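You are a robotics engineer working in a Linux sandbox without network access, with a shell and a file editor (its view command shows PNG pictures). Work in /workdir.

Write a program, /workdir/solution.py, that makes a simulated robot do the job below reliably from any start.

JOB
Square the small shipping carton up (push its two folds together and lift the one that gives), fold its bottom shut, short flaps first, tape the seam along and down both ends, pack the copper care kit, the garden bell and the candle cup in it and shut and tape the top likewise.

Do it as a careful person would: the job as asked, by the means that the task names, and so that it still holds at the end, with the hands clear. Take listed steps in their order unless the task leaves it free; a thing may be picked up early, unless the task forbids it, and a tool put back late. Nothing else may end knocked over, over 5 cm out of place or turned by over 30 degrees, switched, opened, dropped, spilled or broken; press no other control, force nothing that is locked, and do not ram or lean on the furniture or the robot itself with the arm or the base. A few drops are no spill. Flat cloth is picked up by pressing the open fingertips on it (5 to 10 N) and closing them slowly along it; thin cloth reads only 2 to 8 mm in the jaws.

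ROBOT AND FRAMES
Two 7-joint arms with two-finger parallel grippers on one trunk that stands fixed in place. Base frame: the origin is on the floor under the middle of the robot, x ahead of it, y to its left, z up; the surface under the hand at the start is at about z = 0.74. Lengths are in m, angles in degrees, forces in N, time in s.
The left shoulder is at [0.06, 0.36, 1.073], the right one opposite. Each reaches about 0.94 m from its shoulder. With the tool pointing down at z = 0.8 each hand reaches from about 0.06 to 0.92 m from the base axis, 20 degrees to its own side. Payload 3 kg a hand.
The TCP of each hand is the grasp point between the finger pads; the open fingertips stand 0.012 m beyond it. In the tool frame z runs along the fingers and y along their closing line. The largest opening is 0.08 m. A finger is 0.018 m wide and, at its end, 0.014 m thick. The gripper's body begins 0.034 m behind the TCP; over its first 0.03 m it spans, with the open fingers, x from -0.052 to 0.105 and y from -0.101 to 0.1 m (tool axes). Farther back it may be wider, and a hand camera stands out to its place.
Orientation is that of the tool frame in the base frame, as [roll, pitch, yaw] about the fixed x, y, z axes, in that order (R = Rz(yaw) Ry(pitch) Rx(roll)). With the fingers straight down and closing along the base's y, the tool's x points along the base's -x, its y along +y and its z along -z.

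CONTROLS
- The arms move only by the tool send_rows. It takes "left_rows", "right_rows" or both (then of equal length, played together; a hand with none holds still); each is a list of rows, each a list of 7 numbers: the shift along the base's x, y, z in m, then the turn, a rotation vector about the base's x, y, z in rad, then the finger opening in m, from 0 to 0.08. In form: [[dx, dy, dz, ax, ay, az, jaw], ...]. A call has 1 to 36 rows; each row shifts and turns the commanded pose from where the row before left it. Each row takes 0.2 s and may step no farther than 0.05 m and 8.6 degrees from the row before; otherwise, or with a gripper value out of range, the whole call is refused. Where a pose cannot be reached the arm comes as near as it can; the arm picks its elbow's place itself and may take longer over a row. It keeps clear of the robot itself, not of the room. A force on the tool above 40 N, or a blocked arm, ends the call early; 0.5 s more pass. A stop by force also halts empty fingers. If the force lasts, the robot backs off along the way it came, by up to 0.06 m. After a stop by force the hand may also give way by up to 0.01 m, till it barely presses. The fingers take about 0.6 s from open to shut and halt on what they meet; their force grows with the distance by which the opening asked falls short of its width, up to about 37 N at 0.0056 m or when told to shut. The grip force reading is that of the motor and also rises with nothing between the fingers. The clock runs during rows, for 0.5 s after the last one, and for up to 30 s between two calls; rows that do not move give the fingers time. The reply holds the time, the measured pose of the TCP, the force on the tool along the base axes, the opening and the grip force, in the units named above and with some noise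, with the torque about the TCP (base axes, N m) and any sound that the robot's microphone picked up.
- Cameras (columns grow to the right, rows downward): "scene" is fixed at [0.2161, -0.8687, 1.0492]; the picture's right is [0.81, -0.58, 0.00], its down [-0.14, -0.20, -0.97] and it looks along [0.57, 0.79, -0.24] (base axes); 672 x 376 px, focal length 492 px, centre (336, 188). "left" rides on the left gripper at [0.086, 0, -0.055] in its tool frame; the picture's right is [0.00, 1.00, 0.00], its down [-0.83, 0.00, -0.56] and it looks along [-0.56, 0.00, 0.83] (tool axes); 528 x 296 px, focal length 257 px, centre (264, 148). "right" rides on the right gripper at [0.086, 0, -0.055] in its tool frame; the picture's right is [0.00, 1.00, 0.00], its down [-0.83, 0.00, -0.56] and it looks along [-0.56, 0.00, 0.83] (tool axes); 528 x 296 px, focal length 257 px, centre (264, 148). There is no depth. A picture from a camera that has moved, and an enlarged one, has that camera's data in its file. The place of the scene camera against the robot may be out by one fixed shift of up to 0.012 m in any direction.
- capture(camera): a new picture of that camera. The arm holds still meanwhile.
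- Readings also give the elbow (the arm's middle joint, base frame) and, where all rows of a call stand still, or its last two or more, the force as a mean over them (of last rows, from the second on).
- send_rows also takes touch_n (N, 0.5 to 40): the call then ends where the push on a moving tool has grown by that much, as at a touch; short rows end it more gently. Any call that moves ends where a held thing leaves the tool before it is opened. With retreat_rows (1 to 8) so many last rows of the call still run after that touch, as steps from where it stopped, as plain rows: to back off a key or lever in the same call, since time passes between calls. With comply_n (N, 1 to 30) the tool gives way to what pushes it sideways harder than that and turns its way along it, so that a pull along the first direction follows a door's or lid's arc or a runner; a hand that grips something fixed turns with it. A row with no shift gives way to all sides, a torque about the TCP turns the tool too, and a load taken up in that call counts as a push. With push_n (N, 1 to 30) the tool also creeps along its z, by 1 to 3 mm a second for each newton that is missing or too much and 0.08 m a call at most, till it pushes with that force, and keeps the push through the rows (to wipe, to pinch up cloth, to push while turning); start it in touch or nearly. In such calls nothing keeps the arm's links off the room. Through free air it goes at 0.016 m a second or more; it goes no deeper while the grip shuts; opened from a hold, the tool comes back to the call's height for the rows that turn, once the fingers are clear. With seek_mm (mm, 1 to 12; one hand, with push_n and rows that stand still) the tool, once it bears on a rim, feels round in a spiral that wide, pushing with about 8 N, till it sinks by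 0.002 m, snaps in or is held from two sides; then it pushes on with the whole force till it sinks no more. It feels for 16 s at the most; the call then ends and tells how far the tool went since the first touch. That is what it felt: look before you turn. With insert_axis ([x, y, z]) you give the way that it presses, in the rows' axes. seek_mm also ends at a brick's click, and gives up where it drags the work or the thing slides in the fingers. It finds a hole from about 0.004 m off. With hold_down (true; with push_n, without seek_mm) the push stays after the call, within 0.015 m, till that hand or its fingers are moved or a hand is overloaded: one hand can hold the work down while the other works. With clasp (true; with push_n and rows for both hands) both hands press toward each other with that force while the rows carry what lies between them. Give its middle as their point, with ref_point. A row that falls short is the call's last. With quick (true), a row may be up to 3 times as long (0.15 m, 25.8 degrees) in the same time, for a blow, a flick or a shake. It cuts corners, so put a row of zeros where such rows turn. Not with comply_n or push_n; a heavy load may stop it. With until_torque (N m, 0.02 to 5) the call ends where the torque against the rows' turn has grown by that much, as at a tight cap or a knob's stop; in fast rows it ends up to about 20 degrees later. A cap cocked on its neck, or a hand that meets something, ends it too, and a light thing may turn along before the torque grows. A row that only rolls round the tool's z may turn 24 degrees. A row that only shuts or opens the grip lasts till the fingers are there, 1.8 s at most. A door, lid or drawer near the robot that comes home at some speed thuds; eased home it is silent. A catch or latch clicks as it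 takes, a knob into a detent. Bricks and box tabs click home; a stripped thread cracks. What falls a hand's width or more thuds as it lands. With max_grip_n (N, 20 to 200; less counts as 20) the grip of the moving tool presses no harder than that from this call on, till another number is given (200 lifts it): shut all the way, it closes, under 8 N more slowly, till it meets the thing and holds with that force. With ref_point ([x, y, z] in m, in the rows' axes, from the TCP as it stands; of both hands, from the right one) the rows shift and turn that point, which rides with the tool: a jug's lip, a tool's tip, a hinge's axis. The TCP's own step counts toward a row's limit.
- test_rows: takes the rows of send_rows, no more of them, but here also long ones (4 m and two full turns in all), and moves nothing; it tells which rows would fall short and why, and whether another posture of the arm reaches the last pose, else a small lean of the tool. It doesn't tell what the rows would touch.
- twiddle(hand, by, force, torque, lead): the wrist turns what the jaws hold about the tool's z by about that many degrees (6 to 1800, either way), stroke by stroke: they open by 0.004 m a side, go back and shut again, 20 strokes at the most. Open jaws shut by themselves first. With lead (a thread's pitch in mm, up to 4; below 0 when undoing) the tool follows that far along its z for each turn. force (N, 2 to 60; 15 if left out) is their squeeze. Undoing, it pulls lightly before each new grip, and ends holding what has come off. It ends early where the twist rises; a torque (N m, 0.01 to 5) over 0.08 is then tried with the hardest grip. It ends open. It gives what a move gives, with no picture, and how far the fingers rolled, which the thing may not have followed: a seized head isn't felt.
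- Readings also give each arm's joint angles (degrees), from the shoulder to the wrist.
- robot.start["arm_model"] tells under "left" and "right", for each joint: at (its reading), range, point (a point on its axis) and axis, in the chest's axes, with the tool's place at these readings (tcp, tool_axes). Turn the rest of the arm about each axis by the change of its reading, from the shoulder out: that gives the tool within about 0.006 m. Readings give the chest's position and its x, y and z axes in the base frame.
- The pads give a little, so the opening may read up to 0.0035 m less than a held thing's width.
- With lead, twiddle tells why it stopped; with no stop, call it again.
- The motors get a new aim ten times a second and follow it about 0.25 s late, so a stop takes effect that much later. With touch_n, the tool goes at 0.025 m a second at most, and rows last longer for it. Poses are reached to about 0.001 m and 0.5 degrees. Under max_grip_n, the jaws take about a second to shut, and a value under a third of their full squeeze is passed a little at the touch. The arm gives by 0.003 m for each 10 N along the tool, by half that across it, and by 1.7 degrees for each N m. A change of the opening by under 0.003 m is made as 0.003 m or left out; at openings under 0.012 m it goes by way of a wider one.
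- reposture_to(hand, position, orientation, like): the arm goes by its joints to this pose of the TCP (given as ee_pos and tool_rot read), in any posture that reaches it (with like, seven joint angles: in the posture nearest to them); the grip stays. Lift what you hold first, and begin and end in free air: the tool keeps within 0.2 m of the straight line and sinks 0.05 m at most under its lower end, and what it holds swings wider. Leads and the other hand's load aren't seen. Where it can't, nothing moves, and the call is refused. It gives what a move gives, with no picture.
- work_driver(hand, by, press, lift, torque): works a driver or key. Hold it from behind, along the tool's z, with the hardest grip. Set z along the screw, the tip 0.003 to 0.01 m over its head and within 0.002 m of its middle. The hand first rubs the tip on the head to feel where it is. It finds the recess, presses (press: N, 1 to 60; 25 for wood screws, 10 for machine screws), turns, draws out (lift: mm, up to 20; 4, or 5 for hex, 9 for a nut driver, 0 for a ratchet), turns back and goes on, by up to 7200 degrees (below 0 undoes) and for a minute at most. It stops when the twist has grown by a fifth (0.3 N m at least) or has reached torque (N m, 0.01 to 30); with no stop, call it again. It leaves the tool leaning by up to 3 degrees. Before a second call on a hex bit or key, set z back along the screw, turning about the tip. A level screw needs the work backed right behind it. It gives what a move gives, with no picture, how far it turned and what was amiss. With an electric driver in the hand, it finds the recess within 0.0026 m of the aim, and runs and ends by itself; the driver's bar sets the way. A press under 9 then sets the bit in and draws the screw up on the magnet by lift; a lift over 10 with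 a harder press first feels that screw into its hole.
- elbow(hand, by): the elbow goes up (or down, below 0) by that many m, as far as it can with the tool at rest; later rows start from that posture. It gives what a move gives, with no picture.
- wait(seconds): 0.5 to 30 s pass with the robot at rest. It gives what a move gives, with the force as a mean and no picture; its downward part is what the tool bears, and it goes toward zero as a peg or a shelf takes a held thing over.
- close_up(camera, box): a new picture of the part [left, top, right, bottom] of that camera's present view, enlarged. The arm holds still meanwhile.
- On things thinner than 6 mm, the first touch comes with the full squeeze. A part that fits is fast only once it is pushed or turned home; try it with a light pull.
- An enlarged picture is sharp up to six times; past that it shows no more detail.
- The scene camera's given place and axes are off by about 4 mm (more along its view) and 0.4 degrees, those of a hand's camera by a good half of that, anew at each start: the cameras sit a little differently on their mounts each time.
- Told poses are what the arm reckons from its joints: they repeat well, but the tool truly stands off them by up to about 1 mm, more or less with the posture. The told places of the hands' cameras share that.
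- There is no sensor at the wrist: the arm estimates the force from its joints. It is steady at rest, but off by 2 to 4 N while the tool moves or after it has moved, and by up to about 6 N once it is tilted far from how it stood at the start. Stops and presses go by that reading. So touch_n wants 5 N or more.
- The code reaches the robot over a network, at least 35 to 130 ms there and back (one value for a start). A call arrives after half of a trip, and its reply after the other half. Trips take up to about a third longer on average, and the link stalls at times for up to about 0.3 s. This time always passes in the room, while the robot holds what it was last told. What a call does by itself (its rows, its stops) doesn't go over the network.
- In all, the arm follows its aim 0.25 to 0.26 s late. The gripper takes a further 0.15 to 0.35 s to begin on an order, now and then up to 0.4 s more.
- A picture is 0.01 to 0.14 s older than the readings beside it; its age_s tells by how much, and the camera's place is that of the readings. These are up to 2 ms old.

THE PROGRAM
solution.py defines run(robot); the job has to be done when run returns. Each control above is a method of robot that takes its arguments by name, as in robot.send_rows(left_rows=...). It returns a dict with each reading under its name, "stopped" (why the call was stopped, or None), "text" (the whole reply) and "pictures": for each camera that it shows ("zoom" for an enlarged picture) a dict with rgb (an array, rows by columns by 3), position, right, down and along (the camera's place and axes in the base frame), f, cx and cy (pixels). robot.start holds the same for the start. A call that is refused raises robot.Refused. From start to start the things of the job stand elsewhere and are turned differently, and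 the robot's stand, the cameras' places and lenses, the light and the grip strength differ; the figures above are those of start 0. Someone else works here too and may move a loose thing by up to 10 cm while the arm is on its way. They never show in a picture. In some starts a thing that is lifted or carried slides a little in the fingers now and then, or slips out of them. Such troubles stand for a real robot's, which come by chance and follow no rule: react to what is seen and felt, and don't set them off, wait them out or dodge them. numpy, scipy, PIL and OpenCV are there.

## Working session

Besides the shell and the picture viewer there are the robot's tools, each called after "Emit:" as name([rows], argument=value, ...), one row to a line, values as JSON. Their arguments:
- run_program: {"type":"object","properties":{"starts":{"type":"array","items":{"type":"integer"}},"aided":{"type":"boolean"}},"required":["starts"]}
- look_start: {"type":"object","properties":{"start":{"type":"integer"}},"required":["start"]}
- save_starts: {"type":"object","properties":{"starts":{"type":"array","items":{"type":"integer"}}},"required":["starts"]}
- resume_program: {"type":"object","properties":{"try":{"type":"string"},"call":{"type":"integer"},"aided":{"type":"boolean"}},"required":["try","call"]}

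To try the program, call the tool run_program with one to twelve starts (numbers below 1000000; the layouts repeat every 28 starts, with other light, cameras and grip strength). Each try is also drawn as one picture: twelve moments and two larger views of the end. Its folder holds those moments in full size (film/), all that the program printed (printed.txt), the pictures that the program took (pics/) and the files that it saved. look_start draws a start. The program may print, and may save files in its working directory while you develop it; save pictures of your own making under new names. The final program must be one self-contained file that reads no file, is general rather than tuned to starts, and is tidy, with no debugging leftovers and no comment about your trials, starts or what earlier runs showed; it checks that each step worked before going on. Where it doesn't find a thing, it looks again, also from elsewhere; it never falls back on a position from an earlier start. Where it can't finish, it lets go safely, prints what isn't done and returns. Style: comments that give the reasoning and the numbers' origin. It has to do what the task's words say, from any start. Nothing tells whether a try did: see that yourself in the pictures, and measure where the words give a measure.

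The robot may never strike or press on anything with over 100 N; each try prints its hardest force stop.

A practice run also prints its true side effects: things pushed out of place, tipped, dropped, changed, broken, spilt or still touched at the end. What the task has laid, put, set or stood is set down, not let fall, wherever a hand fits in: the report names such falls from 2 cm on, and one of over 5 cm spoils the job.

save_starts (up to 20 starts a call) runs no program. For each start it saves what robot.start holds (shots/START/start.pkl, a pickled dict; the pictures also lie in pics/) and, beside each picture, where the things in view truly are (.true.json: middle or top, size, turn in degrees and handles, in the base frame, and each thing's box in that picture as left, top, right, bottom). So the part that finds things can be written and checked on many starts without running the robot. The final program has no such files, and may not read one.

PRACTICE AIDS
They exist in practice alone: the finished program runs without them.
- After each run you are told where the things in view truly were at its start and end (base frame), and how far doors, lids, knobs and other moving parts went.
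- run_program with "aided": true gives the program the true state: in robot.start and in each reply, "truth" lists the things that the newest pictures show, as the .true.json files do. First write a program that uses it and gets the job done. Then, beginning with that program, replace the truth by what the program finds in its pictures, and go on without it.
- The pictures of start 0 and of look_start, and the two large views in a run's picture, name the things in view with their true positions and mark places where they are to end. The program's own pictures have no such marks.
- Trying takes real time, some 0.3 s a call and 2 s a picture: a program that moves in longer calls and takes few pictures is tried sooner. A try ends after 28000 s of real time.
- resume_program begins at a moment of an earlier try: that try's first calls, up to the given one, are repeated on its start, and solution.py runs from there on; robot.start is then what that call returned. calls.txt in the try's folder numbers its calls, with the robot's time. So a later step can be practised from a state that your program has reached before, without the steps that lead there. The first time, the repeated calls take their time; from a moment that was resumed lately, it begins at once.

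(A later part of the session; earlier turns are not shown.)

```bash
cd /workdir && sed -n 440,861p src/e_2_job.py
```

```text
        arms, box = self.arms, self.box
        opened = 90 + box.shear
        middle = box.centre + 0.075 * cos(opened) * box.along       # of the lower long wall

        def tip(hand, out, up, lean=5, edge=TIP_FAR_SIDE):
            R = leaning(box.yaw if hand == "left" else box.yaw + 180, -lean)
            return tip_pose(middle + SIDE[hand] * out * box.along + up * EZ, R, 0.05, edge)

        def arc(angle, more, rise=0.0):
            """The right fold swings on a short wall, 0.15 m, round the lower wall's edge."""
            radius, angle = 0.15 + more, max(angle, opened + 0.4)
            return tip("right", 0.11 + radius * cos(angle), BOARD + radius * sin(angle) + rise)

        arms.fly(left=tip("left", 0.125, 0.08), right=arc(0, 0.015, 0.07))
        self.confirm_box()
        # The left fold lies on the table, the right one 8 mm higher. 8 mm of squeeze on
        # each side gives the friction that lifts it.
        arms.move(left=tip("left", 0.119, 0.009), right=arc(0, 0.009, 0.007), speed=0.08)
        arms.move(left=tip("left", 0.119, 0.0019), right=arc(0, 0.009), speed=0.012)
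        arms.move(left=tip("left", 0.102, 0.0019), right=arc(0, -0.008), speed=0.02)
        lifting = (5.5, -0.008), (10.5, -0.006), (15.5, -0.003), (20.5, -0.001), (30, 0)
        arms.move(left=[tip("left", out, 0.0019) for out in (0.102, 0.102, 0.106, 0.110, 0.114)],
                  right=[arc(*step) for step in lifting], speed=0.04)
        self.box = box._replace(centre=middle - 0.05 * box.along, shear=-45.0)     # should it stop here
        # The left short wall comes up too; the left hand leans away from it.
        arms.move(left=tip("left", 0.121, 0.0025, 33, TIP_CAMERA_SIDE), speed=0.03)
        raising = (45, -0.001), (60, -0.002), (75, -0.003), (90, -0.006), (97, -0.01)
        arms.move(right=[arc(*step) for step in raising], speed=0.08)
        leaving = (0.15, 0.03, 33), (0.2, 0.12, 33), (0.27, 0.27, 20)
        arms.move(left=[tip("left", *step, TIP_CAMERA_SIDE) for step in leaving], speed=0.1)
        # Folded card springs back by some 40 degrees, so it is held that far past square.
        arms.move(right=[arc(110, -0.006), arc(126, -0.006)], speed=0.1)
        arms.wait(20)
        arms.move(right=[arc(110, -0.003), arc(90, 0), arc(70, 0.02), arc(70, 0.1)], speed=0.12)
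        self.rest()
        self.look_at_box(Box("lying", middle + 0.03 * box.along, box.yaw, -5.0))

    # ----- moving the box --------------------------------------------------------------
    def turn_between_hands(self, start, axis, half, goal, steps):
        """Clasp two opposite walls with the open fingertips and roll the box about the
        line between them (azimuth `axis`), carrying the middle of that line from `start`
        to `goal` and the line itself onto y. Steps are (roll, tilt, height), where tilt
        raises the wrists over the line."""
        def pose(hand, step, gap, rise=0.0):
            roll, tilt, height = steps[step]
            share = np.clip((step % len(steps) - 1) / (len(steps) - 3), 0, 1)
            yaw = axis + share * wrap(90 - axis)
            R = rot(heading(yaw), roll) @ leaning(yaw if hand == "left" else yaw + 180, tilt - 90)
            out = SIDE[hand] * (half + gap + 0.009 * abs(sin(tilt)))
            p = start + share * (goal - start) + out * heading(yaw) + (height + rise) * EZ
            return tip_pose(p, R, 0.05, TIP_MIDDLE)

        squeeze = -0.0035      # about 8 N, which the walls bear
        self.approach(pose, [(0, 0.05, 0.2), (0, 0.03, 0.06)])
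        self.both(pose, [(0, 0.015)], 0.1)
        self.both(pose, [(0, squeeze)], 0.02)
        self.both(pose, [(step, squeeze) for step in range(1, len(steps) - 1)], 0.1)
        self.both(pose, [(-1, squeeze)], 0.04)
        self.both(pose, [(-1, 0.015)], 0.03)
        self.both(pose, [(-1, 0.025, 0.05), (-1, 0.06, 0.2)], 0.2)
        self.rest()

    def stand_up(self):
        """Stand the tube on its far end, so that the bottom flaps point up."""
        box = self.box
        if box.stance == "lying":
            up = 0.10                                   # keeps the hands' bars over the goods
            over_middle = up - (HALF_SHORT + BOARD / 2)
            start = box.centre + over_middle * np.tan(np.radians(box.shear)) * box.along
            # The corners are 0.164 m from the line between the hands.
            heights = ((0, up), (0, 0.14), (22, 0.175), (45, 0.18), (68, 0.175), (90, 0.155), (90, 0.1315))
            self.turn_between_hands(start, box.yaw, HALF_LONG + BOARD / 2, WORK + over_middle * EX,
                                    [(roll - 38, 35, height) for roll, height in heights])
            if self.look_at_box(Box("inverted", WORK, 90.0)).stance == "lying":
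                raise Trouble("the tube is still lying")

    def turn_over(self):
        """Roll the box over onto its taped bottom. The hands start tilted up and, being
        upside down by then, end tilted the other way."""
        box = self.box
        steps = [(0, 35, 0.093), (0, 35, 0.13), (20, 25, 0.17), (45, 14, 0.19), (90, 0, 0.2),
                 (135, -14, 0.19), (160, -22, 0.17), (180, -28, 0.13), (180, -28, 0.098)]
        # The box has the same outline either way up; the tape tells which it is.
        if self.tape_on_top(box._replace(stance="inverted")):
            self.turn_between_hands(box.centre, box.yaw + 90, HALF_SHORT + BOARD / 2, WORK, steps)
        self.look_at_box(Box("upright", WORK, 0.0, -box.shear))
        unturned = self.box._replace(stance="inverted", flaps=(90.0,) * 4)
        if self.tape_on_top(unturned):
            self.box = unturned
            raise Trouble("the box has not turned over")

    def tape_on_top(self, box):
        band = [np.array([box.point(x, y, 0) for x in (-0.1, 0.1) for y in (-0.012, 0.012)])]
        # The shaded inside of the open box is of a like hue, but only in patches.
        return min(view.share(band, "orange") for view in self.eyes.shoot(*HANDS)) > 0.7

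    def swivel(self, yaw, place=WORK):
        """Bring the standing box to a place at `yaw` (0 or 90), holding it by the long flap
        on its right or far side."""
        arms = self.arms
        for _ in range(3):
            box = self.box
            turn, lean = wrap(yaw - box.yaw), np.clip(box.flaps[3], -55, 25)
            if abs(turn) < 5 and np.linalg.norm(box.centre - place) < 0.018:
                return

            # The flap stays as the fingers hold it; it is left leaning out, so that the
            # short flaps can swing past it.
            last = lean if lean < -35 else -6.0

            def pose(t, out=0.062, jaw=None):
                now = box._replace(centre=box.centre + t * (place - box.centre), yaw=box.yaw + t * turn)
                angle = lean + min(1.0, 3 * t) * (last - lean)
                p = now.point(0, -HALF_SHORT + out * sin(angle), out * cos(angle))
                return Pose(p, rot(now.along, -angle) @ leaning(now.yaw + 180), jaw)

            arms.fly(right=pose(0, 0.122, 0.05))
            self.confirm_box()
            arms.move(right=pose(0), speed=0.08)
            if not 0.001 < arms.grip("right", 0.0) < 0.01:
                raise Trouble("the fingers missed the long flap")
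            self.box = box._replace(yaw=box.yaw + turn / 2)       # should it stop on the way
            arms.move(right=[pose(t) for t in np.arange(1, 7) / 6], speed=0.1, turn=25)
            arms.grip("right", 0.04)
            arms.move(right=pose(1, 0.122))
            self.rest("right")
            self.look_at_box(box._replace(centre=place, yaw=yaw, flaps=(*box.flaps[:3], last)))
        raise Trouble("the box does not follow its flap")

    # ----- flaps -----------------------------------------------------------------------
    def fold_short_flaps(self):
        """With the seam along y, each hand pushes a short flap in and down with one finger
        and then draws it toward its wall. Bent to 160 degrees it springs back to about level."""
        def pose(hand, inside, up):
            # `inside`: the pad of the inner finger from the wall. The hands are moved a
            # little away from their cameras, which must clear the near long flap.
            along = SIDE[hand] * (HALF_LONG - BOARD / 2 - inside + OPEN / 2)
            point = self.box.point(along, 0.012, up - BOARD)
            return tip_pose(point, leaning(self.box.yaw + 90), OPEN, TIP_MIDDLE)

        self.swivel(90)
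        for hold in (5, 15, 25):
            self.approach(pose, [(-0.035, 0.13)])
            self.both(pose, [(-0.035, 0.055)], 0.1)
            self.both(pose, [(0, 0.055), (0.02, 0.04), (0.02, 0), (0.019, -0.036)], 0.06)
            self.both(pose, [(0.011, -0.036)], 0.03)
            self.arms.wait(hold)
            self.both(pose, [(0.02, -0.036), (0.02, 0.0), (0.01, 0.06), (0.0, 0.13)], 0.06)
            self.rest()
            box = self.look_at_box(self.box._replace(flaps=(95.0, 95.0, *self.box.flaps[2:])))
            # Under 87 degrees they would catch the long flaps.
            if min(box.flaps[:2]) > 60 and min(self.eyes.short_flap_angles(self.eyes.views, box)) > 87:
                return
        raise Trouble("the short flaps do not stay down")

    def at_long_flap(self, hand, inside, up, lean=45):
        """With the seam along x: both fingertips of a hand `inside` the long wall on its
        side and `up` from the hinge, the hand leaning in from outside."""
        point = self.box.point(0, SIDE[hand] * (FLAP - inside), up)
        return tip_pose(point, leaning(self.box.yaw + 90 * SIDE[hand], -lean), 0.06)

    def with_long_flaps(self, angle):
        return self.box._replace(flaps=(*self.box.flaps[:2], angle, angle))

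    def spread_long_flaps(self):
        """Bend the long flaps out to 120 degrees; they stay at about 60, out of the hand's way."""
        def pose(hand, inside, up):
            return self.at_long_flap(hand, inside, up, 25)

        self.approach(pose, [(0, 0.13)])
        self.both(pose, [(0.013, 0.087), (0.026, 0.054)], 0.1)
        self.both(pose, [(-0.02, 0.052), (-0.045, 0.03), (-0.053, 0.002), (-0.046, -0.026)], 0.08)
        self.both(pose, [(-0.05, 0.002), (-0.04, 0.037), (-0.02, 0.062), (-0.02, 0.12)], 0.1)
        self.rest()
        if max(self.look_at_box(self.with_long_flaps(-60.0)).flaps[2:]) > -45:
            raise Trouble("the long flaps do not stay spread")

    def raise_long_flaps(self):
        """Push the spread flaps 43 degrees past upright. They spring back to lean in a little,
        into the short flaps' way, so they are then nudged out to 20 degrees."""
        pose = self.at_long_flap
        self.rest()
        if min(self.look_at_box().flaps[2:]) < -25:
            self.approach(pose, [(-0.1, 0.12)])
            self.both(pose, [(-0.1, 0.03, 50), (-0.085, 0.005, 60)], 0.15)
            self.both(pose, [(-0.05, 0.012, 60), (-0.03, 0.03, 60), (-0.005, 0.05, 50),
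                             (0.025, 0.04), (0.029, 0.037)], 0.08)
            self.both(pose, [(0.01, 0.05), (-0.03, 0.06), (-0.04, 0.11, 35)], 0.1)
            self.box = self.with_long_flaps(7.0)
        self.approach(pose, [(0.008, 0.12, 25)])
        self.both(pose, [(0.021, 0.087, 25), (0.034, 0.054, 25), (-0.003, 0.054, 25)], 0.08)
        self.both(pose, [(0.025, 0.06, 25), (0.008, 0.13, 25)], 0.08)
        self.rest()
        if not all(-25 < angle < 1 for angle in self.look_at_box(self.with_long_flaps(-8.0)).flaps[2:]):
            raise Trouble("the long flaps do not stand up")

    def fold_long_flaps(self):
        """Fold both long flaps flat at once, so that the light box does not tip. After
        10 s they spring back to about 45 degrees, where one hand can cover both."""
        pose = self.at_long_flap
        if self.box.flaps[3] < 25:
            self.swivel(0)
        self.approach(pose, [(-0.06, 0.12)])
        self.both(pose, [(-0.045, 0.05)], 0.1)
        if self.both(pose, [(-0.005, 0.05), (0.025, 0.04), (0.045, 0.02)], 0.05, touch=15):
            raise Trouble("something is in the long flaps' way")
        self.both(pose, [(0.05, 0.003), (0.05, 0.0)], 0.025)
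        self.arms.wait(10)
        self.both(pose, [(0.045, 0.025), (0.01, 0.05), (-0.03, 0.09)], 0.06)
        self.rest()
        if min(self.look_at_box(self.with_long_flaps(45.0)).flaps[2:]) < 33:
            raise Trouble("the long flaps spring back too far")

    # ----- tape ------------------------------------------------------------------------
    def seal(self):
        box = self.box
        if self.tape_on_top(box) and self.is_sealed():      # when the step is begun again
            return
        # The far wall is near the end of the right arm's reach.
        if box.centre[0] > WORK[0] + 0.008 or np.linalg.norm(box.centre - WORK) > 0.03 or abs(box.yaw) > 6:
            low = box.hinge - 0.04
            self.turn_between_hands(box.centre, box.yaw + 90, HALF_SHORT + BOARD / 2, WORK,
                                    [(0, 35, low + rise) for rise in (0, 0.012, 0.012, 0.001)])
            self.look_at_box()
        self.hold_seam()
        self.take_gun()
        self.tape()
        self.put_gun_back()
        self.rest()
        self.look_at_box(self.box)
        if not self.is_sealed():
            raise Trouble("the strip does not reach from wall to wall")

    def is_sealed(self):
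        """Each hand looks at one end. To get behind the far wall, the right one turns its
        camera outward and looks back between its fingers."""
        box = self.box
        for hand, end, pose in (("left", -1, view_pose(box.point(-0.08, 0, 0), -10, 45, 0.34)),
                                ("right", 1, Pose(box.point(0.13, -0.02, 0.09), leaning(box.yaw, 22)))):
            self.arms.fly(**{hand: [Pose(pose.p + 0.05 * EZ, pose.R), pose]})
            taped = self.eyes.is_taped(*self.eyes.shoot(hand), box, end)
            self.rest(hand)
            if not taped:
                return False
        return True

    def hold_seam(self):
        """The left hand holds both long flaps down near their near end, a finger on each."""
        def pose(up, jaw):
            return tip_pose(self.box.point(-0.08, 0, up), leaning(self.box.yaw + 180, -30), jaw)

        self.arms.fly(left=pose(0.1, OPEN))
        self.confirm_box()
        self.arms.move(left=[pose(0.03, OPEN), pose(0.012, 0.07)], speed=0.05)
        self.arms.move(left=[pose(0.003, 0.06), pose(-0.008, 0.06)], speed=0.012)
        self.box = self.with_long_flaps(90.0)
        self.confirm_box()

    def box_and_hand(self):
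        """What the right hand must avoid while the left one holds the seam."""
        return Obstacle(self.box.centre, self.box.yaw, (0.26, 0.18, 0.4), False)

    def draw_out(self, gun):
        """Slide the gun into the clearing. Returns whether there was a way to."""
        arms, box = self.arms, self.box_and_hand()
        way = self.first_free("right", gun_drawings(gun, box), [box])
        if way:
            self.close_on_gun(way[:3])
            arms.move(right=way[3:-1], speed=0.08, turn=25)
            arms.grip("right", OPEN)
            arms.move(right=way[-1])
        return bool(way)

    def flip_gun(self, gun):
        """Turn a gun that lies on its hub over its nose, until it leans 45 degrees the other
        way. Let go, it settles on edge. Returns whether there was a way to."""
        if gun.lies_flat or gun.on_edge:
            return False
        # The side plate, now on top, begins 12 mm ahead of the grip.
        arms, grip = self.arms, Pose(vec(0.043, 0, 0.004), leaning(0, 33))
        level = Gun(gun.p, rot(EZ, gun.yaw))
        p, R = level.place(grip.p), level.R @ grip.R
        down = [Pose(p - back * R[:, 2], R, 0.05) for back in (0.12, 0.05, 0)]
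        over = gun_way(level, grip, 0.025, vec(0.73, -0.52, 0), (-135, -135), 135)
        goal = Pose(over[-1].p - 0.025 * EZ, over[-1].R)
        away = [Pose(goal.p + 0.14 * heading(-135) + up * EZ, goal.R) for up in (0, 0.12)]
        if not self.first_free("right", [down + over + [goal] + away], [self.box_and_hand()]):
            return False
        self.close_on_gun(down)
        arms.move(right=over[0], speed=0.06)
        arms.fly(right=over[1:])
        self.set_down("right", goal)
        arms.move(right=away, speed=0.06)
        return True

    def close_on_gun(self, way):
        """Come down on the handle by a way of three poses."""
        self.arms.fly(right=way[:2])
        if self.arms.move(right=way[2], touch=12):
            raise Trouble("a finger came down on the gun")
        if self.arms.grip("right", 0.0) < 0.015:
            raise Trouble("the fingers missed the gun's handle")

    def ready_gun(self):
        """The gun as it lies ready to be taken. If it has slipped out of the fingers, it may
        have to be drawn out or laid flat first. Turned farther left than 45 degrees, its
        nose would sweep past the box."""
        box = self.box_and_hand()
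        for _ in range(8):
            gun = self.look_at_gun()
            way = [gun_grasp(gun, 0.1), gun_grasp(gun, 0)]
            if gun.lies_flat and -100 < gun.yaw < 45 and self.first_free("right", [way], [box]):
                return gun
            self.gun_home = self.gun_home or gun
            if not (self.nudge("right", gun_topplings(gun), [box]) or self.flip_gun(gun) or
                    self.draw_out(gun) or self.nudge("right", gun_draggings(gun, box), [box])):
                break
        raise Trouble("the gun does not lie where it can be taken")

    def take_gun(self):
        arms = self.arms
        arms.fly(right=gun_grasp(self.ready_gun(), 0.1))
        gun = self.eyes.find_gun(self.eyes.shoot("right"))
        arms.move(right=[gun_grasp(gun, 0.1), gun_grasp(gun, 0.04)], speed=0.12)
        if arms.move(right=gun_grasp(gun, 0), touch=12):
            raise Trouble("a finger came down on the gun")
        arms.grip("right", 0.0)
        if not 0.018 < arms.gap("right") < 0.026 or np.abs(self.eyes.find_slide()[:2]).max() > 0.008:
            raise Trouble("the fingers missed the gun's handle")
        self.held["right"] = "gun", gun_grasp(gun, 0)
        self.gun_home = self.gun_home or gun
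        way = gun_way(gun, GUN_GRIP, 0.05)
        arms.move(right=way[0], speed=0.06)
        arms.fly(right=way[1:])

    def put_gun_back(self):
        arms, home = self.arms, self.gun_home
        try:
            grip, clearance = slid_grip(self.eyes.find_slide()), 0.05
        except Trouble:
            grip, clearance = slid_grip((0.05, 0, 0)), 0.12       # somewhere along the handle
        goal = Pose(home.place(grip.p), home.R @ grip.R)
        arms.fly(right=gun_way(home, grip, clearance)[::-1])
        self.set_down("right", goal, 0.05)
        arms.move(right=Pose(goal.p + 0.15 * EZ))
        gun = self.look_at_gun()
        off, turned = np.linalg.norm(gun.foot - home.foot), abs(wrap(gun.yaw - home.yaw))
        if gun.lies_flat and off < 0.025 and turned < 15:      # half of what counts as displaced
            self.gun_home = None

    def tidy_gun(self):
        """Needed only if the gun has slipped or slid on its way back."""
        if self.gun_home:
            self.take_gun()
            self.put_gun_back()
            self.rest("right")
        if self.gun_home:
            raise Trouble("the gun does not lie where it lay")

    def tape(self):
        """Run the roller up the far wall, along the seam and down the near wall."""
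        roller = Roller(self.arms, self.eyes, self.box)
        roller.come_beside()
        self.arms.heard = ""
        try:
            self.tape_far_wall(roller)
            self.tape_seam(roller)
            self.tape_near_wall(roller)
        finally:
            roller.leave()

    @staticmethod
    def tape_far_wall(roller):
        """The roller meets the wall at 0.126 m, and the gun gives by 2 mm for each newton.
        The tape sticks from 4 N on, which is about all that a weak grip can bring. So the
        gun leans over the box as far as its side plate allows, and its weight helps."""
        roller.roll((0.134, -0.051, 8), speed=0.1)
        if roller.follow_slide():
            roller.roll((0.134, -0.051, 8))
        roller.roll((0.111, -0.051, 5), speed=0.03)
        # The push has to keep growing, for jaws that were prised open do not spring back.
        roller.roll((0.098, -0.004, 8), speed=0.05)
        # The roller is lifted over the edge, where it would catch; the tape bridges the gap.
        roller.roll((0.108, 0.006, 8), (0.108, 0.016, 4))
        roller.follow_slide()

    def tape_seam(self, roller):
        arms, box = self.arms, self.box
        roller.roll((0.102, 0.015))
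        if not roller.press((0.1, 0.006), EZ):
            raise Trouble("the roller does not bear on the flaps as it should")
        if "snap" in arms.heard:
            raise Trouble("the tape has torn at the far edge")
        roller.roll((0.02, 0.006))
        # The tape now holds the far half, and the left hand moves out of the gun's lane.
        beside = leaning(box.yaw + 90, -40)
        arms.move(left=arms.shifted("left", vec(-0.03, 0, 0.05)))
        arms.fly(left=[arms.shifted("left", 0.1 * EY), tip_pose(box.point(0.02, 0.06, 0.035), beside, 0.06)])
        arms.move(left=tip_pose(box.point(0.02, 0.06, 0.008), beside), speed=0.05)
        arms.move(left=tip_pose(box.point(0.02, 0.06, -0.0075), beside), speed=0.012)
        if roller.follow_slide():
            roller.roll((0.01, 0.006))
        roller.roll((-0.108, 0.006))

    def tape_near_wall(self, roller):
        # Round the edge the gun swings until it points at the wall, clear of the edge.
        roller.roll((-0.122, 0.007, 15), (-0.131, 0.0, 35), (-0.132, -0.01, 60), (-0.131, -0.016, 82))
        roller.follow_slide()
        roller.press((-0.118, -0.016, 82), -self.box.along)
        roller.roll((-0.117, -0.046, 82))
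        # Backing off pulls the tape over the blade.
        roller.roll((-0.135, -0.046, 70), (-0.15, -0.046, 45), (-0.2, -0.046, 25), speed=0.08)


def run(robot):
    job = Job(robot)
    steps = job.steps()
    for index, (name, step) in enumerate(steps):
        if not job.attempt(name, step):
            print("Not done: " + ", ".join(name for name, _ in steps[index:]) + ".")
            return
    print("The goods are packed and the carton is taped at both ends.")
```

```bash
cd /workdir && cat src/e_1_plan.py; sed -n 45,170p src/b_arms.py
```

```text
# ---------------------------------------------------------------------------------------
# Places, and the planning of grasps
# ---------------------------------------------------------------------------------------
# The box stands here: within both arms' reach, with room to turn it over in front of the
# leaflet, and where the right wrist can follow the tape gun down both of its ends.
WORK = vec(0.68, -0.10, TABLE)
# The hands rest where their cameras see the box from the front left and the front right.
REST = {hand: view_pose(WORK + 0.12 * EZ, -50 * SIDE[hand], 39, 0.5) for hand in HANDS}
REST_JOINTS = {"left": (8, -5, 22, 106, 3, 74, -21), "right": (2, -17, 6, 118, 5, 75, -43)}
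# Views of each hand's half of the table. The later ones are for what the first one misses.
LOOKOUTS = {
    "left": [view_pose(vec(x, y, TABLE), turn, slant, 0.57) for x, y, turn, slant in
             ((0.75, 0.12, 0, 22), (0.82, 0.26, 0, 30), (0.80, -0.02, -25, 30), (0.62, 0.12, -40, 15))],
    "right": [view_pose(vec(x, y, TABLE), turn, slant, 0.55) for x, y, turn, slant in
              ((0.79, -0.48, 0, 27), (0.82, -0.64, -15, 32), (0.80, -0.30, 15, 30), (0.62, -0.48, 30, 15))]}
LEFT_ASIDE = Pose(vec(0.5, 0.48, 1.15), DOWN)      # out of the right arm's way
OVER_ALL = 1.06     # a TCP this high clears the highest flap, 0.26 m over the table

# How the goods are held for packing and where they go. All three are stacked in the 70 mm
# strip that the top's short flaps do not sweep: the kit across the bottom, the bell and
# the cup on it. The hand only fits into the box with its bar along the seam and its camera
# over a long wall, and the leans lift the camera over that wall.
# ahead, up: the TCP from the good's foot; across, height: the TCP in the box.
Packing = namedtuple("Packing", "ahead up lean box_lean across height")
PACKING = {"kit": Packing(0.028, 0.030, 18, 30, -0.030, 0.052),
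           "bell": Packing(0.0, 0.024, 28, 28, -0.033, 0.061),
           "cup": Packing(0.0, 0.038, 6, 6, 0.022, 0.075)}
# The goods wait in a row, with room for a finger between them; by preference in this
# order, which has the tallest one farthest from the left wrist.
SLOTS = {"kit": 0.60, "cup": 0.69, "bell": 0.78}
NEAR = 0.72         # this far from its shoulder a hand still takes things in any direction

Obstacle = namedtuple("Obstacle", "centre yaw size round")


def block_points(low, high):
    axes = [np.linspace(a, b, 2 + int((b - a) / 0.015)) for a, b in zip(low, high)]
    return np.stack(np.meshgrid(*axes), -1).reshape(-1, 3)


# The open hand in its tool frame: fingers, bar, motor and camera.
HAND_POINTS = np.vstack([
    block_points((-0.009, 0.036, -0.034), (0.009, 0.054, 0.012)),
    block_points((-0.009, -0.054, -0.034), (0.009, -0.036, 0.012)),
    block_points((-0.024, -0.101, -0.064), (0.024, 0.101, -0.034)),
    block_points((-0.052, -0.03, -0.1), (-0.03, 0.03, -0.06)),
    block_points((0.074, -0.02, -0.086), (0.113, 0.02, -0.047))])


def distance_to(points, thing):
    """How far points are beside or above a thing on the table (negative: inside it)."""
    local = (points - thing.centre) @ rot(EZ, thing.yaw)
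    if thing.round:
        beside = np.hypot(local[:, 0], local[:, 1]) - thing.size[0] / 2
    else:
        beside = (np.abs(local[:, :2]) - vec(*thing.size[:2]) / 2).max(axis=1)
    return np.maximum(beside, local[:, 2] - thing.size[2])


def clearance(pose, obstacles):
    """The least distance between the open hand and the obstacles or, for all but the
    fingers, the table. The leaflet leans back from x = 0.91, or from behind the good."""
    points = HAND_POINTS @ pose.R.T + pose.p
    body = points[HAND_POINTS[:, 2] < -0.033]
    behind = max(0.91, pose.p[0] + 0.06) + 0.3 * (body[:, 2] - TABLE) - body[:, 0]
    return min([body[:, 2].min() - TABLE, behind.min()] + [distance_to(points, o).min() for o in obstacles])


def outward(hand, p):
    """The level way from a shoulder to a point."""
    return at_height(p - SHOULDER[hand], 0)


def stretch(hand, pose):
    """From the shoulder to the wrist, which is 0.207 m behind the TCP and 0.088 m off the
    tool's axis. The arm model allows 0.72 m."""
    to_shoulder = SHOULDER[hand] - (pose.p - 0.207 * pose.R[:, 2])
    axial = to_shoulder @ pose.R[:, 2]
    return np.hypot(axial, np.linalg.norm(to_shoulder - axial * pose.R[:, 2]) - 0.088)


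def raised(hand, pose, height):
    """The pose lifted to at least this height, and drawn in as far as the arm needs there."""
    pose = Pose(at_height(pose.p, max(pose.p[2], height)), pose.R)
    while stretch(hand, pose) > 0.69:
        pose = pose._replace(p=pose.p + 0.01 * unit(SHOULDER[hand] - pose.p))
    return pose


def strain(hand, pose):
    """0 where an arm reaches a pose with ease, 1 near its limits (from the arm model): its
    length; the ends of the last joint; and the end of the one before it, which lets the
    fingers lean outward by 30 degrees at 0.55 m and by 45 degrees at 0.65 m."""
    twist = SIDE[hand] * swing_twist(hand, pose.R)[1]
    out = outward(hand, pose.p)
    bend = np.degrees(np.arcsin(unit(out) @ pose.R[:, 2])) - 150 * (np.linalg.norm(out) - 0.55)
    return max(0.0, (stretch(hand, pose) - 0.64) / 0.055,
               (twist - 75) / 25, (-190 - twist) / 30, (bend - 20) / 10)


def footprint(thing):
    corners = np.array([(x, y, 0) for x in (-0.5, 0, 0.5) for y in (-0.5, 0, 0.5)]) * thing.size
    return corners @ rot(EZ, thing.yaw).T + thing.centre


def room_around(good, obstacles):
    return min([0.05] + [distance_to(footprint(good), obstacle).min() for obstacle in obstacles])


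def grasps(hand, good, ahead, up, leans, obstacles, most=1.4):
    """Ways to take a good, the best first, as (pose, toward, lean). A strain of 1.4 leaves
    the arm 4 mm to spare for what a closer look may show."""
    rated = []
    for toward in np.arange(-180, 180, 15) if good.round else (good.yaw, good.yaw + 180):
        for lean in leans:
            pose = Pose(good.centre + ahead * heading(toward) + up * EZ, leaning(toward, lean), OPEN)
            room = clearance(pose, obstacles)
            load = max(strain(hand, pose), strain(hand, pose._replace(p=pose.p + 0.1 * EZ)))
            if room > 0.003 and load < most:
                cost = load + max(0.0, 0.02 - room) / 0.01 + abs(lean) / 100
                rated.append((cost + abs(wrap(toward + 90)) / 1000, pose, toward, lean))
    return [entry[1:] for entry in sorted(rated, key=lambda entry: entry[0])]


def transfers(hand, good, places, obstacles, utmost=False):
    """Ways to bring a good to one of the places, the best first, as (grasp, goal).
    A good at the end of the reach is taken with the tips of the fingers, by 16 mm of it; with
    less, the kit would swing down. At the `utmost`, 9 mm keep a round one from squirting out."""
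    def goals(grasp, toward, lean):
        turns = (0, -30, 30, -60, 60, -90, 90) if good.round else (wrap(-90 - toward), wrap(90 - toward))
        for place in places:
            for turn in sorted(turns, key=abs):
                p = place.centre + rot(EZ, turn) @ (grasp.p - good.centre)
                goal = Pose(p, leaning(toward + turn, lean))
                if strain(hand, goal) < 0.9 and clearance(goal, obstacles) > 0.008:
                    yield grasp, goal
                    break

    depth, most = (0.009 if good.round else 0.016, 1.5) if utmost else (0.016, 1.4)
    ways = grasps(hand, good, 0.0, 0.024, (0, 10, 20, 30, 40), obstacles)[:8]
    ways += grasps(hand, good, depth - good.size[0] / 2, packing(good).up, (45,), obstacles, most)[:3]
    for way in ways:
        yield from islice(goals(*way), 5)


def kit_draggings(hand, good, obstacles):
    """Ways to press on the kit and draw it 7 cm nearer. The arm gives by 3 mm for 10 N."""
    out = azimuth(outward(hand, good.centre))
    for swerve in (0, 30, -30, 60, -60):
        goal = good._replace(centre=good.centre - 0.07 * heading(out + swerve))
        stations = (good, 0.08), (good, 0.012), (good, -0.0025), (goal, -0.0025), (goal, 0.08)
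        if room_around(goal, obstacles) > 0.015:
            yield [tip_pose(place.centre + (good.size[2] + up) * EZ, leaning(out, 45), 0.01, TIP_FAR_SIDE)
                   for place, up in stations]


def kit_topplings(kit, obstacles):
    """Ways to push over a kit that stands on end: away from the table's edges, and to where
    it has most room. The fingers pass over the other goods."""
    fallen = [Good("kit", kit.centre + 0.065 * heading(yaw), yaw) for yaw in kit.yaw + vec(0, 90, 180, 270)]
    inward = sorted(fallen, key=lambda good: np.linalg.norm(good.centre - vec(0.69, 0.15, TABLE)))[:2]
    for good in sorted(inward, key=lambda good: -min(room_around(good, obstacles), 0.01)):
        for lean in (10, 35):
            R = leaning(azimuth(outward("left", kit.centre)), lean)
            yield [tip_pose(kit.centre + ahead * heading(good.yaw) + up * EZ, R, 0.01, TIP_MIDDLE)
                   for ahead, up in ((-0.055, 0.17), (-0.055, 0.08), (0.01, 0.082), (0.01, 0.17))]


def packing(good):
    """A cup that lies on its side has to be held lower, by its widest part."""
    how = PACKING[good.name]
    lower = 0.012 if good.tipped and good.name == "cup" else 0.0
    return how._replace(up=how.up - lower, height=how.height - lower)

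    def __init__(self, robot):
        self.robot = robot
        self.reading = robot.start
        self.heard = ""
        self.aim = {}
        for hand in HANDS:
            self.aim[hand] = self.pose(hand)

    def pose(self, hand):
        angles = self.reading[hand + "_tool_rot"]
        return Pose(vec(*self.reading[hand + "_ee_pos"]),
                    Rotation.from_euler("xyz", angles, degrees=True).as_matrix(),
                    self.gap(hand))

    def gap(self, hand):
        return min(max(self.reading[hand + "_finger_gap"], 0.0), OPEN)

    def force(self, hand):
        return vec(*self.reading[hand + "_ft_force"])

    def _aim_from_reading(self, hands):
        for hand in hands:
            self.aim[hand] = self.pose(hand)._replace(jaw=self.aim[hand].jaw)

    def _filled(self, pose, before):
        return Pose(*(old if new is None else new for new, old in zip(pose, before)))

    def move(self, speed=0.2, turn=35.0, touch=None, **ways):
        """Move in straight lines through `left=` and/or `right=`, each a Pose or a list
        of them (lists of equal length are played together). Speeds are in m/s and deg/s.
        With `touch` (N) the move ends at a contact; returns whether it did."""
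        ways = {h: [way] if isinstance(way, Pose) else way for h, way in ways.items()}
        rows = {hand: [] for hand in ways}
        now = {hand: self.aim[hand] for hand in ways}
        for poses in zip(*ways.values()):
            goal = {h: self._filled(pose, now[h]) for h, pose in zip(ways, poses)}
            step = {h: np.r_[goal[h].p - now[h].p, rotvec(goal[h].R @ now[h].R.T)] for h in ways}
            # A row lasts 0.2 s and may go 0.05 m and 8.6 degrees.
            count = max(max(np.linalg.norm(s[:3]) / min(0.2 * speed, 0.049),
                            np.degrees(np.linalg.norm(s[3:])) / min(0.2 * turn, 8.4))
                        for s in step.values())
            count = max(1, int(np.ceil(count - 1e-6)))
            for hand in ways:
                rows[hand] += [[*map(float, step[hand] / count), float(goal[hand].jaw)]] * count
            now = goal
        options = {} if touch is None else {"touch_n": touch}
        for first in range(0, len(next(iter(rows.values()))), 36):
            part = {hand: rows[hand][first:first + 36] for hand in ways}
            try:
                reply = self.robot.send_rows(**{h + "_rows": part[h] for h in ways}, **options)
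            except self.robot.Refused as refusal:
                raise Trouble(f"a move was refused ({refusal})")
            self.reading = reply
            self.heard += "".join(line for line in reply["text"].splitlines() if "heard" in line)
            for hand in ways:
                p, R, jaw = self.aim[hand]
                for row in part[hand]:
                    p, R, jaw = p + row[:3], matrix(row[3:6]) @ R, row[6]
                self.aim[hand] = Pose(p, R, jaw)
            if reply["stopped"] or "out of reach" in reply["text"]:
                self._aim_from_reading(ways)
                reason = reply["stopped"] or "a pose was out of reach"
                if touch is not None and "as was asked" in reason:
                    return True
                raise Trouble(reason)
        return False

    def _legs(self, ways):
        """Cut free-air moves into legs along which lean and twist change evenly and
        apart, so that the wrist takes the way round that its last joint allows."""
        ways = {h: [way] if isinstance(way, Pose) else way for h, way in ways.items()}
        legs = {hand: [] for hand in ways}
        now = {hand: self.aim[hand] for hand in ways}
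        for poses in zip(*ways.values()):
            goal = {h: self._filled(pose, now[h]) for h, pose in zip(ways, poses)}
            ends = {h: (*swing_twist(h, now[h].R), *swing_twist(h, goal[h].R)) for h in ways}
            count = 1 + int(max(abs(e[3] - e[1]) for e in ends.values()) / 33)
            for hand, (swing0, twist0, swing1, twist1) in ends.items():
                for t in np.arange(1, count + 1) / count:
                    lean = matrix(swing0 + t * (swing1 - swing0))
                    R = lean @ rot(EZ, twist0 + t * (twist1 - twist0)) @ DOWN
                    p = now[hand].p + t * (goal[hand].p - now[hand].p)
                    legs[hand].append(Pose(p, R, goal[hand].jaw))
            now = goal
        return legs

    def fly(self, speed=0.24, **ways):
        """Like move, but through free air. On arrival the aim is set to the measured
        pose, which clears any offset that earlier stops have left."""
        # Two rows at rest let the arm catch up with its aim before it is read.
        legs = {hand: way + way[-1:] * 2 for hand, way in self._legs(ways).items()}
        self.move(speed=speed, turn=42, **legs)
        self._aim_from_reading(ways)

    def can_fly(self, hand, way):
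        rows, now = [], self.aim[hand]
        for pose in self._legs({hand: way})[hand]:
            rows.append([*map(float, np.r_[pose.p - now.p, rotvec(pose.R @ now.R.T)]), OPEN])
            now = pose
        try:
            return "every row is in reach" in self.robot.test_rows(**{hand + "_rows": rows})["text"]
        except self.robot.Refused:
            return False

    def shifted(self, hand, by, jaw=None):
        return Pose(self.aim[hand].p + by, None, jaw)

    def grip(self, hand, jaw):
        """Open or shut the fingers and return their opening once they have come to rest."""
        self.move(**{hand: [Pose(None, None, jaw)] * 3})
        return self.gap(hand)

    def wait(self, seconds):
        self.reading = self.robot.wait(seconds=seconds)

    def take_posture(self, hand, pose, joints):
        """Go by the joints to a pose that they reach at about these angles."""
        if np.abs(vec(*self.reading[hand + "_joint angles"]) - joints).max() > 8:
            angles = Rotation.from_matrix(pose.R).as_euler("xyz", degrees=True)
            try:
                self.reading = self.robot.reposture_to(
                    hand=hand, position=pose.p.tolist(), orientation=angles.tolist(), like=list(joints))
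            except self.robot.Refused:
                self.reading = self.robot.elbow(hand=hand, by=0.3)
            self._aim_from_reading([hand])
```

```bash
cd /workdir && ls runs/135_start208 runs/135_start208/film; ls runs/135_start208/pics | wc -l; sed -n '370,527p' runs/135_start208/calls.txt | awk '{printf "%s:%s:%s ", $1,$2,substr($4,1,4)}'; echo; ls runs/135_start208/pics | grep png | tail -75 | tr '\n' ' '; ls vis tools; cat tools/build.py
```

```text
runs/135_start208:
calls.txt
film
film.png
pics
printed.txt
solution.py

runs/135_start208/film:
00_0s.png
01_25s.png
02_71s.png
03_95s.png
04_136s.png
05_194s.png
06_275s.png
07_345s.png
08_484s.png
09_600s.png
10_786s.png
11_871s.png
352
370:629.4:send 371:632.4:send 372:633.9:send 373:634.9:send 374:638.7:send 375:638.8:capt 376:638.9:capt 377:640.4:send 378:640.6:capt 379:643.8:send 380:645.3:send 381:645.4:test 382:649.6:send 383:649.6:capt 384:650.9:send 385:654.3:send 386:655.2:send 387:658.4:send 388:662.8:send 389:663.9:repo 390:663.9:capt 391:664.0:capt 392:667.1:send 393:667.1:capt 394:670.3:send 395:670.4:capt 396:670.5:capt 397:671.9:send 398:673.7:send 399:675.5:send 400:677.2:send 401:678.2:send 402:681.8:send 403:681.8:capt 404:681.9:capt 405:683.5:send 406:683.5:capt 407:686.7:send 408:686.8:test 409:691.8:send 410:691.9:capt 411:693.1:send 412:694.4:send 413:697.5:send 414:698.5:send 415:701.7:send 416:706.9:send 417:708.1:repo 418:708.2:capt 419:708.5:capt 420:711.5:send 421:711.6:capt 422:713.2:send 423:713.3:capt 424:716.3:send 425:717.8:send 426:717.9:test 427:722.1:send 428:722.2:capt 429:723.4:send 430:726.0:send 431:726.1:capt 432:727.9:send 433:729.5:send 434:730.5:send 435:732.3:send 436:735.5:send 437:736.5:send 438:739.6:send 439:740.7:repo 440:741.7:repo 441:746.1:send 442:747.1:repo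 443:747.2:capt 444:747.3:capt 445:750.3:send 446:750.4:capt 447:752.8:send 448:752.8:capt 449:756.1:send 450:756.2:capt 451:756.3:capt 452:757.7:send 453:759.3:send 454:762.2:send 455:763.9:send 456:764.8:send 457:768.4:send 458:768.5:capt 459:768.6:capt 460:770.5:send 461:770.6:capt 462:774.1:send 463:775.5:send 464:776.5:send 465:777.5:send 466:780.7:send 467:781.8:repo 468:783.2:send 469:783.2:capt 470:783.3:capt 471:786.3:send 472:786.4:capt 473:788.3:send 474:788.4:capt 475:791.8:send 476:793.2:send 477:794.2:send 478:795.2:send 479:798.6:send 480:800.0:send 481:800.0:capt 482:800.1:capt 483:803.0:send 484:803.1:capt 485:806.7:send 486:806.8:capt 487:806.8:capt 488:808.2:send 489:810.0:send 490:813.0:send 491:814.6:send 492:815.5:send 493:819.1:send 494:819.2:capt 495:819.3:capt 496:825.3:send 497:825.3:capt 498:826.7:send 499:829.5:send 500:833.9:send 501:835.2:repo 502:836.6:send 503:836.7:capt 504:836.8:capt 505:839.7:send 506:839.8:capt 507:843.4:send 508:843.4:capt 509:843.5:capt 510:844.9:send 511:846.9:send 512:849.9:send 513:851.6:send 514:852.6:send 515:856.2:send 516:856.3:capt 517:856.3:capt 518:857.9:send 519:858.0:capt 520:860.4:send 521:860.4:capt 522:863.4:send 523:864.8:send 524:865.8:send 525:866.8:send 526:870.0:send 527:871.3:send 
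340_left.png 341_right.png 343_left.png 344_right.png 355_left.png 356_right.png 357_left.png 358_right.png 360_left.png 361_right.png 366_left.png 367_right.png 369_left.png 371_left.png 374_left.png 379_left.png 380_right.png 388_left.png 390_left.png 392_left.png 396_left.png 406_left.png 407_right.png 409_left.png 411_left.png 412_right.png 420_left.png 421_right.png 423_left.png 428_right.png 435_left.png 436_right.png 439_left.png 441_left.png 442_right.png 449_left.png 450_right.png 452_left.png 456_right.png 465_left.png 466_right.png 468_left.png 470_left.png 475_right.png 478_right.png 491_left.png 492_right.png 494_left.png 496_left.png 498_left.png 499_right.png 506_left.png 507_right.png 509_left.png 517_left.png 518_right.png 521_left.png 523_left.png 530_left.png 531_right.png 533_left.png 535_left.png 536_right.png 543_left.png 544_right.png 546_left.png 553_left.png 554_right.png 556_left.png 558_left.png 559_right.png 566_left.png 567_right.png 569_left.png 571_left.png tools:
build.py
ds.py
ed.py
fallen.py
geo.py
k1.py
k10.py
k11.py
k12.py
k2.py
k3.py
k4.py
k5.py
k6.py
k7.py
k8.py
k9.py
kin.py
last.sh
lay.py
lg.sh
lib0.py
lj.sh
mk.sh
mont.py
ortho.py
pv.py
sh.py
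tp.py

vis:
lib.py
pregrip.py
q181.py
q191.py
q191b.py
q_cup.py
q_gun.py
q_gun2.py
q_gun3.py
q_plate.py
q_prior.py
q_verify.py
q_way.py
q_way2.py
q_way3.py
t1.py
t10.py
t11.py
t12.py
t13.py
t14.py
t15.py
t16.py
t17.py
t18.py
t19.py
t2.py
t20.py
t21.py
t22.py
t23.py
t24.py
t25.py
t26.py
t27.py
t28.py
t29.py
t3.py
t30.py
t31.py
t32.py
t33.py
t34.py
t4.py
t5.py
t6.py
t7.py
t8.py
t9.py
#!/usr/bin/env python3
"""build.py [truth] [stop=N] [from=RUN:STEP] [final]"""
import sys,glob,pickle,base64,os
os.chdir('/workdir'); a=sys.argv[1:]; DEV={}
for x in a:
    if x.startswith('stop='): DEV['stop']=int(x[5:])
    elif x.startswith('from='):
        r,i=x[5:].split(':'); d=glob.glob(f'runs/{r}*')[0]; st=pickle.load(open(d+'/dev.pkl','rb'))['states'][int(i)]
        DEV['state']=base64.b64encode(pickle.dumps(st)).decode(); print('resume',os.path.basename(d),'call',st['n'])
    elif x.startswith('exp='): EXP=open(x[4:]).read(); DEV['exp']=True
    elif '=' in x: DEV[x.split('=')[0]]=eval(x.split('=',1)[1])
    else: DEV[x]=True
s=''.join(open(f).read() for f in sorted(glob.glob('src/[a-y]_*.py')))
if DEV.get('final'): s=''.join(l for l in s.splitlines(True) if not l.rstrip().endswith('# DEV'))
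else: s+=f'\nDEV={DEV!r}\n'+open('src/dev.py').read()
if DEV.get('exp'): s+=EXP
compile(s,'solution.py','exec'); open('solution.py','w').write(s)
```

```bash
cd /workdir && cat src/dev.py | head -150
```

```text
# ======================= development only =======================
import pickle, base64, traceback, sys
np.set_printoptions(precision=4, suppress=True, linewidth=200)
LOG = open('log.txt', 'w')
def log(*a): print(*a, file=LOG, flush=True)
def fm(v, n=1): return '(' + ' '.join(f'{x:.{n}f}' for x in v) + ')'
class Spy:
    """counts calls, logs readings, keeps the truth"""
    def __init__(s, robot, n0):
        s.r = robot; s.start = robot.start; s.Refused = robot.Refused; s.n = n0; s.truth = {}; s.shots = []; s.step = ''; s.job = None; s.fresh = {}; s.carried = {}
    def __getattr__(s, name):
        f = getattr(s.r, name)
        def call(**kw):
            s.n += 1
            cut = False
            if name == 'send_rows' and DEV.get('drop') and s.job:
                for h in HANDS:
                    held = s.job.held.get(h)
                    if not held: s.carried[h] = 0
                    elif h + '_rows' in kw and ('transfer' not in str([f.name for f in traceback.extract_stack()])) and DEV['drop'].get(held[0]) and any(q in s.step for q in DEV.get('dropin', ('pack', 'tape', 'gun'))):
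                        rows = kw[h + '_rows']; k = DEV['drop'][held[0]][0] - s.carried[h]; s.carried[h] += len(rows)
                        if k < len(rows):
                            log('!! inject', held[0], DEV['drop'][held[0]].pop(0)); cut = True
                            k = min(max(k, 0), 32)
                            kw = {h + '_rows': rows[:k] + [(rows[k + j][:6] if k + j < len(rows) else [0] * 6) + [s.job.arms.gap(h) + 0.008] for j in range(3)]}
            r = f(**kw)
            if cut:
                s.n += 1; r = dict(s.r.send_rows(**{list(kw)[0]: [[0] * 7] * 4})); r['stopped'] = 'injected drop'
            fr = sys._getframe(1); who = []
            while fr:
                if (isinstance(fr.f_locals.get('self'), (Job, Roller)) or fr.f_code.co_name.startswith('tape_')) and fr.f_code.co_name not in ('roll', 'both', 'approach', 'rise_and_fly', 'search', 'confirm_box', 'find', 'attempt', '<lambda>'): who.append(f'{fr.f_code.co_name}:{fr.f_lineno}')
                fr = fr.f_back
            who = '<'.join(who[:2])
            for t in r.get('truth') or []:
                k = t['name'].replace('small shipping carton', 'c').strip(); s.truth[k] = t; s.fresh[k] = s.n
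            if name in ('capture', 'close_up'):
                a = s.job.arms
                s.shots.append(dict(n=s.n, cam=kw['camera'], step=s.step, who=who, truth=r.get('truth'), poses={h: tuple(a.pose(h)) for h in HANDS}))
            elif 'left_ee_pos' in r:
                hs = [h for h in HANDS if h + '_rows' in kw or kw.get('hand') == h] or HANDS
                extra = [l for l in r['text'].split('\n') if not l.startswith(('left_', 'right_', 'chest', 'time', 'left joints', 'right joints', 'stops so far'))]
                if name != 'test_rows':
                    log(f"{s.n} [{r['time']:.0f}] {who}", *[f"{h[0].upper()} p{fm(r[h+'_ee_pos'],3)} F{fm(r[h+'_ft_force'],0)} {'T'+fm(r[h+'_torque'],2)+' ' if DEV.get('T') else ''}g{r[h+'_finger_gap']*1000:.1f}{'/%.0f' % r[h+'_grip_force'] if DEV.get('T') else ''} q{fm(r[h+'_joint angles'],0)}" for h in hs], ' | '.join(extra)[:300])
            return r
        return call
NAMES = {'kit': 'copper care kit', 'bell': 'garden bell', 'cup': 'candle cup'}
def true_flat(T):
    t = T['c']; yaw = wrap(t['yaw'] + 180)
    return Box('lying', at_height(vec(*t['centre']) - 0.075 * heading(yaw), TABLE), yaw, FLAT_SHEAR)
def true_box(T, guess):
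    F = vec(*T['c']['centre']); yaw = guess.yaw + wrap(T['c']['yaw'] - guess.yaw, 180)
    s = heading(yaw); n = EZ if guess.stance == 'lying' else heading(yaw + 90)
    toleft = -heading(T['c']['yaw'])
    W = {k: vec(*T[f'c {k} wall']['centre']) for k in ('left', 'right', 'back') if f'c {k} wall' in T}
    th = next((T[f'c {k} wall']['now'] if k != 'back' else 180 - T[f'c {k} wall']['now'] for k in W), 90.0)
    sg = np.sign(((next(iter(W.values())) if W else guess.centre + 0.07 * EZ) - F) @ n)
    lp = sg * n * sin(th) - toleft * cos(th)
    cs = [F + HALF_SHORT * lp] + [w + {'left': -HALF_LONG * toleft, 'right': HALF_LONG * toleft, 'back': -HALF_SHORT * lp}[k] for k, w in W.items()]
    c = np.mean(cs, 0); shear = np.degrees(np.arcsin(sg * lp @ s))
    end = 'top' if guess.stance == 'upright' else 'bottom'
    names = ['left', 'right'][::int(np.sign(toleft @ s))] + ['back', 'front'][::int(sg)]
    return Box(guess.stance, at_height(c, TABLE), yaw, shear, tuple(T.get(f'c {w} {end} flap', {}).get('now', g) for w, g in zip(names, guess.flaps)))
def true_good(T, name):
    t = T[NAMES[name]]
    return Good(name, at_height(t['centre'], TABLE), t['yaw'] if name == 'kit' else 0.0)
def true_gun(T):
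    t = T['red tape gun']; return Gun(vec(*t['handles'][0]), rot(EZ, t['yaw']))
def true_slide(job, T):
    t = T.get('red tape gun')
    if not t: return ''
    p, R, _ = job.arms.pose('right'); G = R @ GUN_GRIP.R.T; o = p - G @ GUN_GRIP.p
    H = G.T @ (vec(*t['handles'][0]) - o); C = G.T @ (vec(*t['centre']) - o)
    return ' true ' + fm((H[0] * 1000, (H[2] + (C[2] - H[2]) * 0.062 / (C[0] - H[0])) * 1000, np.degrees((H[2] - C[2]) / (C[0] - H[0]))))
def sbox(b): return f'{b.stance} {fm(b.centre[:2],4)} yaw {b.yaw:.1f} shear {b.shear:.1f} flaps {fm(b.flaps,0)}'
class TruthEyes: pass
def watch(job, spy):
    """log each vision result beside the truth"""
    E = job.eyes
    def recent(): return {k: t for k, t in spy.truth.items() if spy.n - spy.fresh[k] < 3}
    def diff(a, b): return f'err {fm((a.centre - b.centre)[:2] * 1000)} {wrap(a.yaw - b.yaw, 180):.1f}'
    def show(name, r, a):
        T = recent(); met = f' met {getattr(E, "met", 0):.2f}'
        if name in ('find_flat', 'calibrate'): return sbox(r) + (' ' + diff(r, true_flat(T)) if 'c' in T else '') + (' mounts ' + ' '.join(fm(E.mount[h] * 1000) for h in HANDS) if name == 'calibrate' else '')
        if name == 'find_box':
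            t = true_box(T, r) if 'c' in T else None
            return sbox(r) + met + (f' {diff(r, t)} true shear {t.shear:.1f} flaps {fm(t.flaps, 0)} tilt {T["c"]["tilt"]}' if t else '')
        if name == 'find_good': return f'{r.name} {fm(r.centre[:2], 4)} {r.yaw:.0f} {r.tipped or ""}' + met + (f' {diff(r, true_good(T, r.name))} tilt {T[NAMES[r.name]]["tilt"]}' if NAMES[r.name] in T else '')
        if name == 'find_gun':
            t = true_gun(T) if 'red tape gun' in T else None
            return f'{fm(r.p[:2], 4)} {azimuth(r.R[:, 0]):.1f}' + met + (f' err {fm((r.place(GUN_GRIP.p) - t.place(GUN_GRIP.p)) * 1000)} {wrap(azimuth(r.R[:, 0]) - azimuth(t.R[:, 0])):.1f}' if t else '')
        if name == 'find_fallen_gun': return f'{fm(r.p, 3)} yaw {r.yaw:.0f} pitch {-np.degrees(np.arcsin(r.R[2, 0])):.0f} z {fm(r.R[:, 2], 2)} foot {fm(r.foot, 3)}'
        if name == 'find_slide': return fm(r * (1000, 1000, 1)) + met + true_slide(job, T)
        return str(r)
    def wrapped(name):
        f = getattr(E, name)
        def call(*a):
            try: r = f(*a)
            except Trouble as e: log('   >', name, 'TROUBLE', e, f'met {getattr(E, "met", 0):.2f}'); raise
            try: log('   >', name, show(name, r, a))
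            except Exception as e: log('   >', name, r, repr(e))
            return r
        return call
    for name in ('find_left_edge', 'find_flat', 'calibrate', 'find_box', 'has_moved', 'short_flap_angles', 'is_taped', 'is_in_box', 'lies_there', 'find_good', 'find_gun', 'find_fallen_gun', 'find_slide'): setattr(E, name, wrapped(name))
    if DEV.get('weak'):
        tg = job.take_gun
        def take_gun():
            spy.send_rows(right_rows=[[0, 0, 0, 0, 0, 0, job.arms.aim['right'].jaw]], max_grip_n=20 if spy.step.startswith('6') else 200); tg()
        job.take_gun = take_gun
    rec = job.recover
    def recover():
        log('!! recover', traceback.format_exc().strip().split('\n')[-1]); rec()
        if DEV.get('once'): raise RuntimeError('once')
    job.recover = recover
def plain(v):
    if hasattr(v, '_fields'): return ('NT', type(v).__name__, [plain(x) for x in v])
    if isinstance(v, dict): return {k: plain(x) for k, x in v.items()}
    return v
def unplain(v):
    if isinstance(v, tuple) and len(v) == 3 and isinstance(v[0], str) and v[0] == 'NT': return globals()[v[1]](*[unplain(x) for x in v[2]])
    if isinstance(v, dict): return {k: unplain(x) for k, x in v.items()}
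    return v
def run(robot):
    st = pickle.loads(base64.b64decode(DEV['state'])) if DEV.get('state') else None
    spy = Spy(robot, st['n'] if st else 0); job = spy.job = Job(spy); states = {}; watch(job, spy)
    if st:
        job.__dict__.update(unplain(st['job'])); job.left_edge = job.left_edge or job.table[1]; job.eyes.mount = st['mount']; job.eyes.white = st['white']
        for h in HANDS: job.arms.aim[h] = job.arms.aim[h]._replace(jaw=st['jaw'][h])
    try:
        if DEV.get('exp'):
            spy.n = DEV.get('n', spy.n); i = -1; experiment(job, spy)
        for i, (name, step) in enumerate(job.steps()):
            if DEV.get('exp') or st and i < st['i']: continue
            states[i] = dict(i=i, n=spy.n, mount=dict(job.eyes.mount), white=dict(job.eyes.white), jaw={h: job.arms.aim[h].jaw for h in HANDS}, job=plain({k: v for k, v in job.__dict__.items() if k not in ('arms', 'eyes', 'recover', 'take_gun', 'failures')}))
            if i >= DEV.get('stop', 99): break
            spy.step = f'{i} {name}'; log(f'== {i} {name} (call {spy.n})')
            if not job.attempt(name, step): raise RuntimeError('gave up')
        print('ok', i, 'calls', spy.n)
    except Exception as e:
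        print('FAILED', spy.step, 'call', spy.n, repr(e)[:150]); log(traceback.format_exc())
    pickle.dump(dict(states=states, shots=spy.shots, white=job.eyes.white, mount=job.eyes.mount), open('dev.pkl', 'wb'))
```

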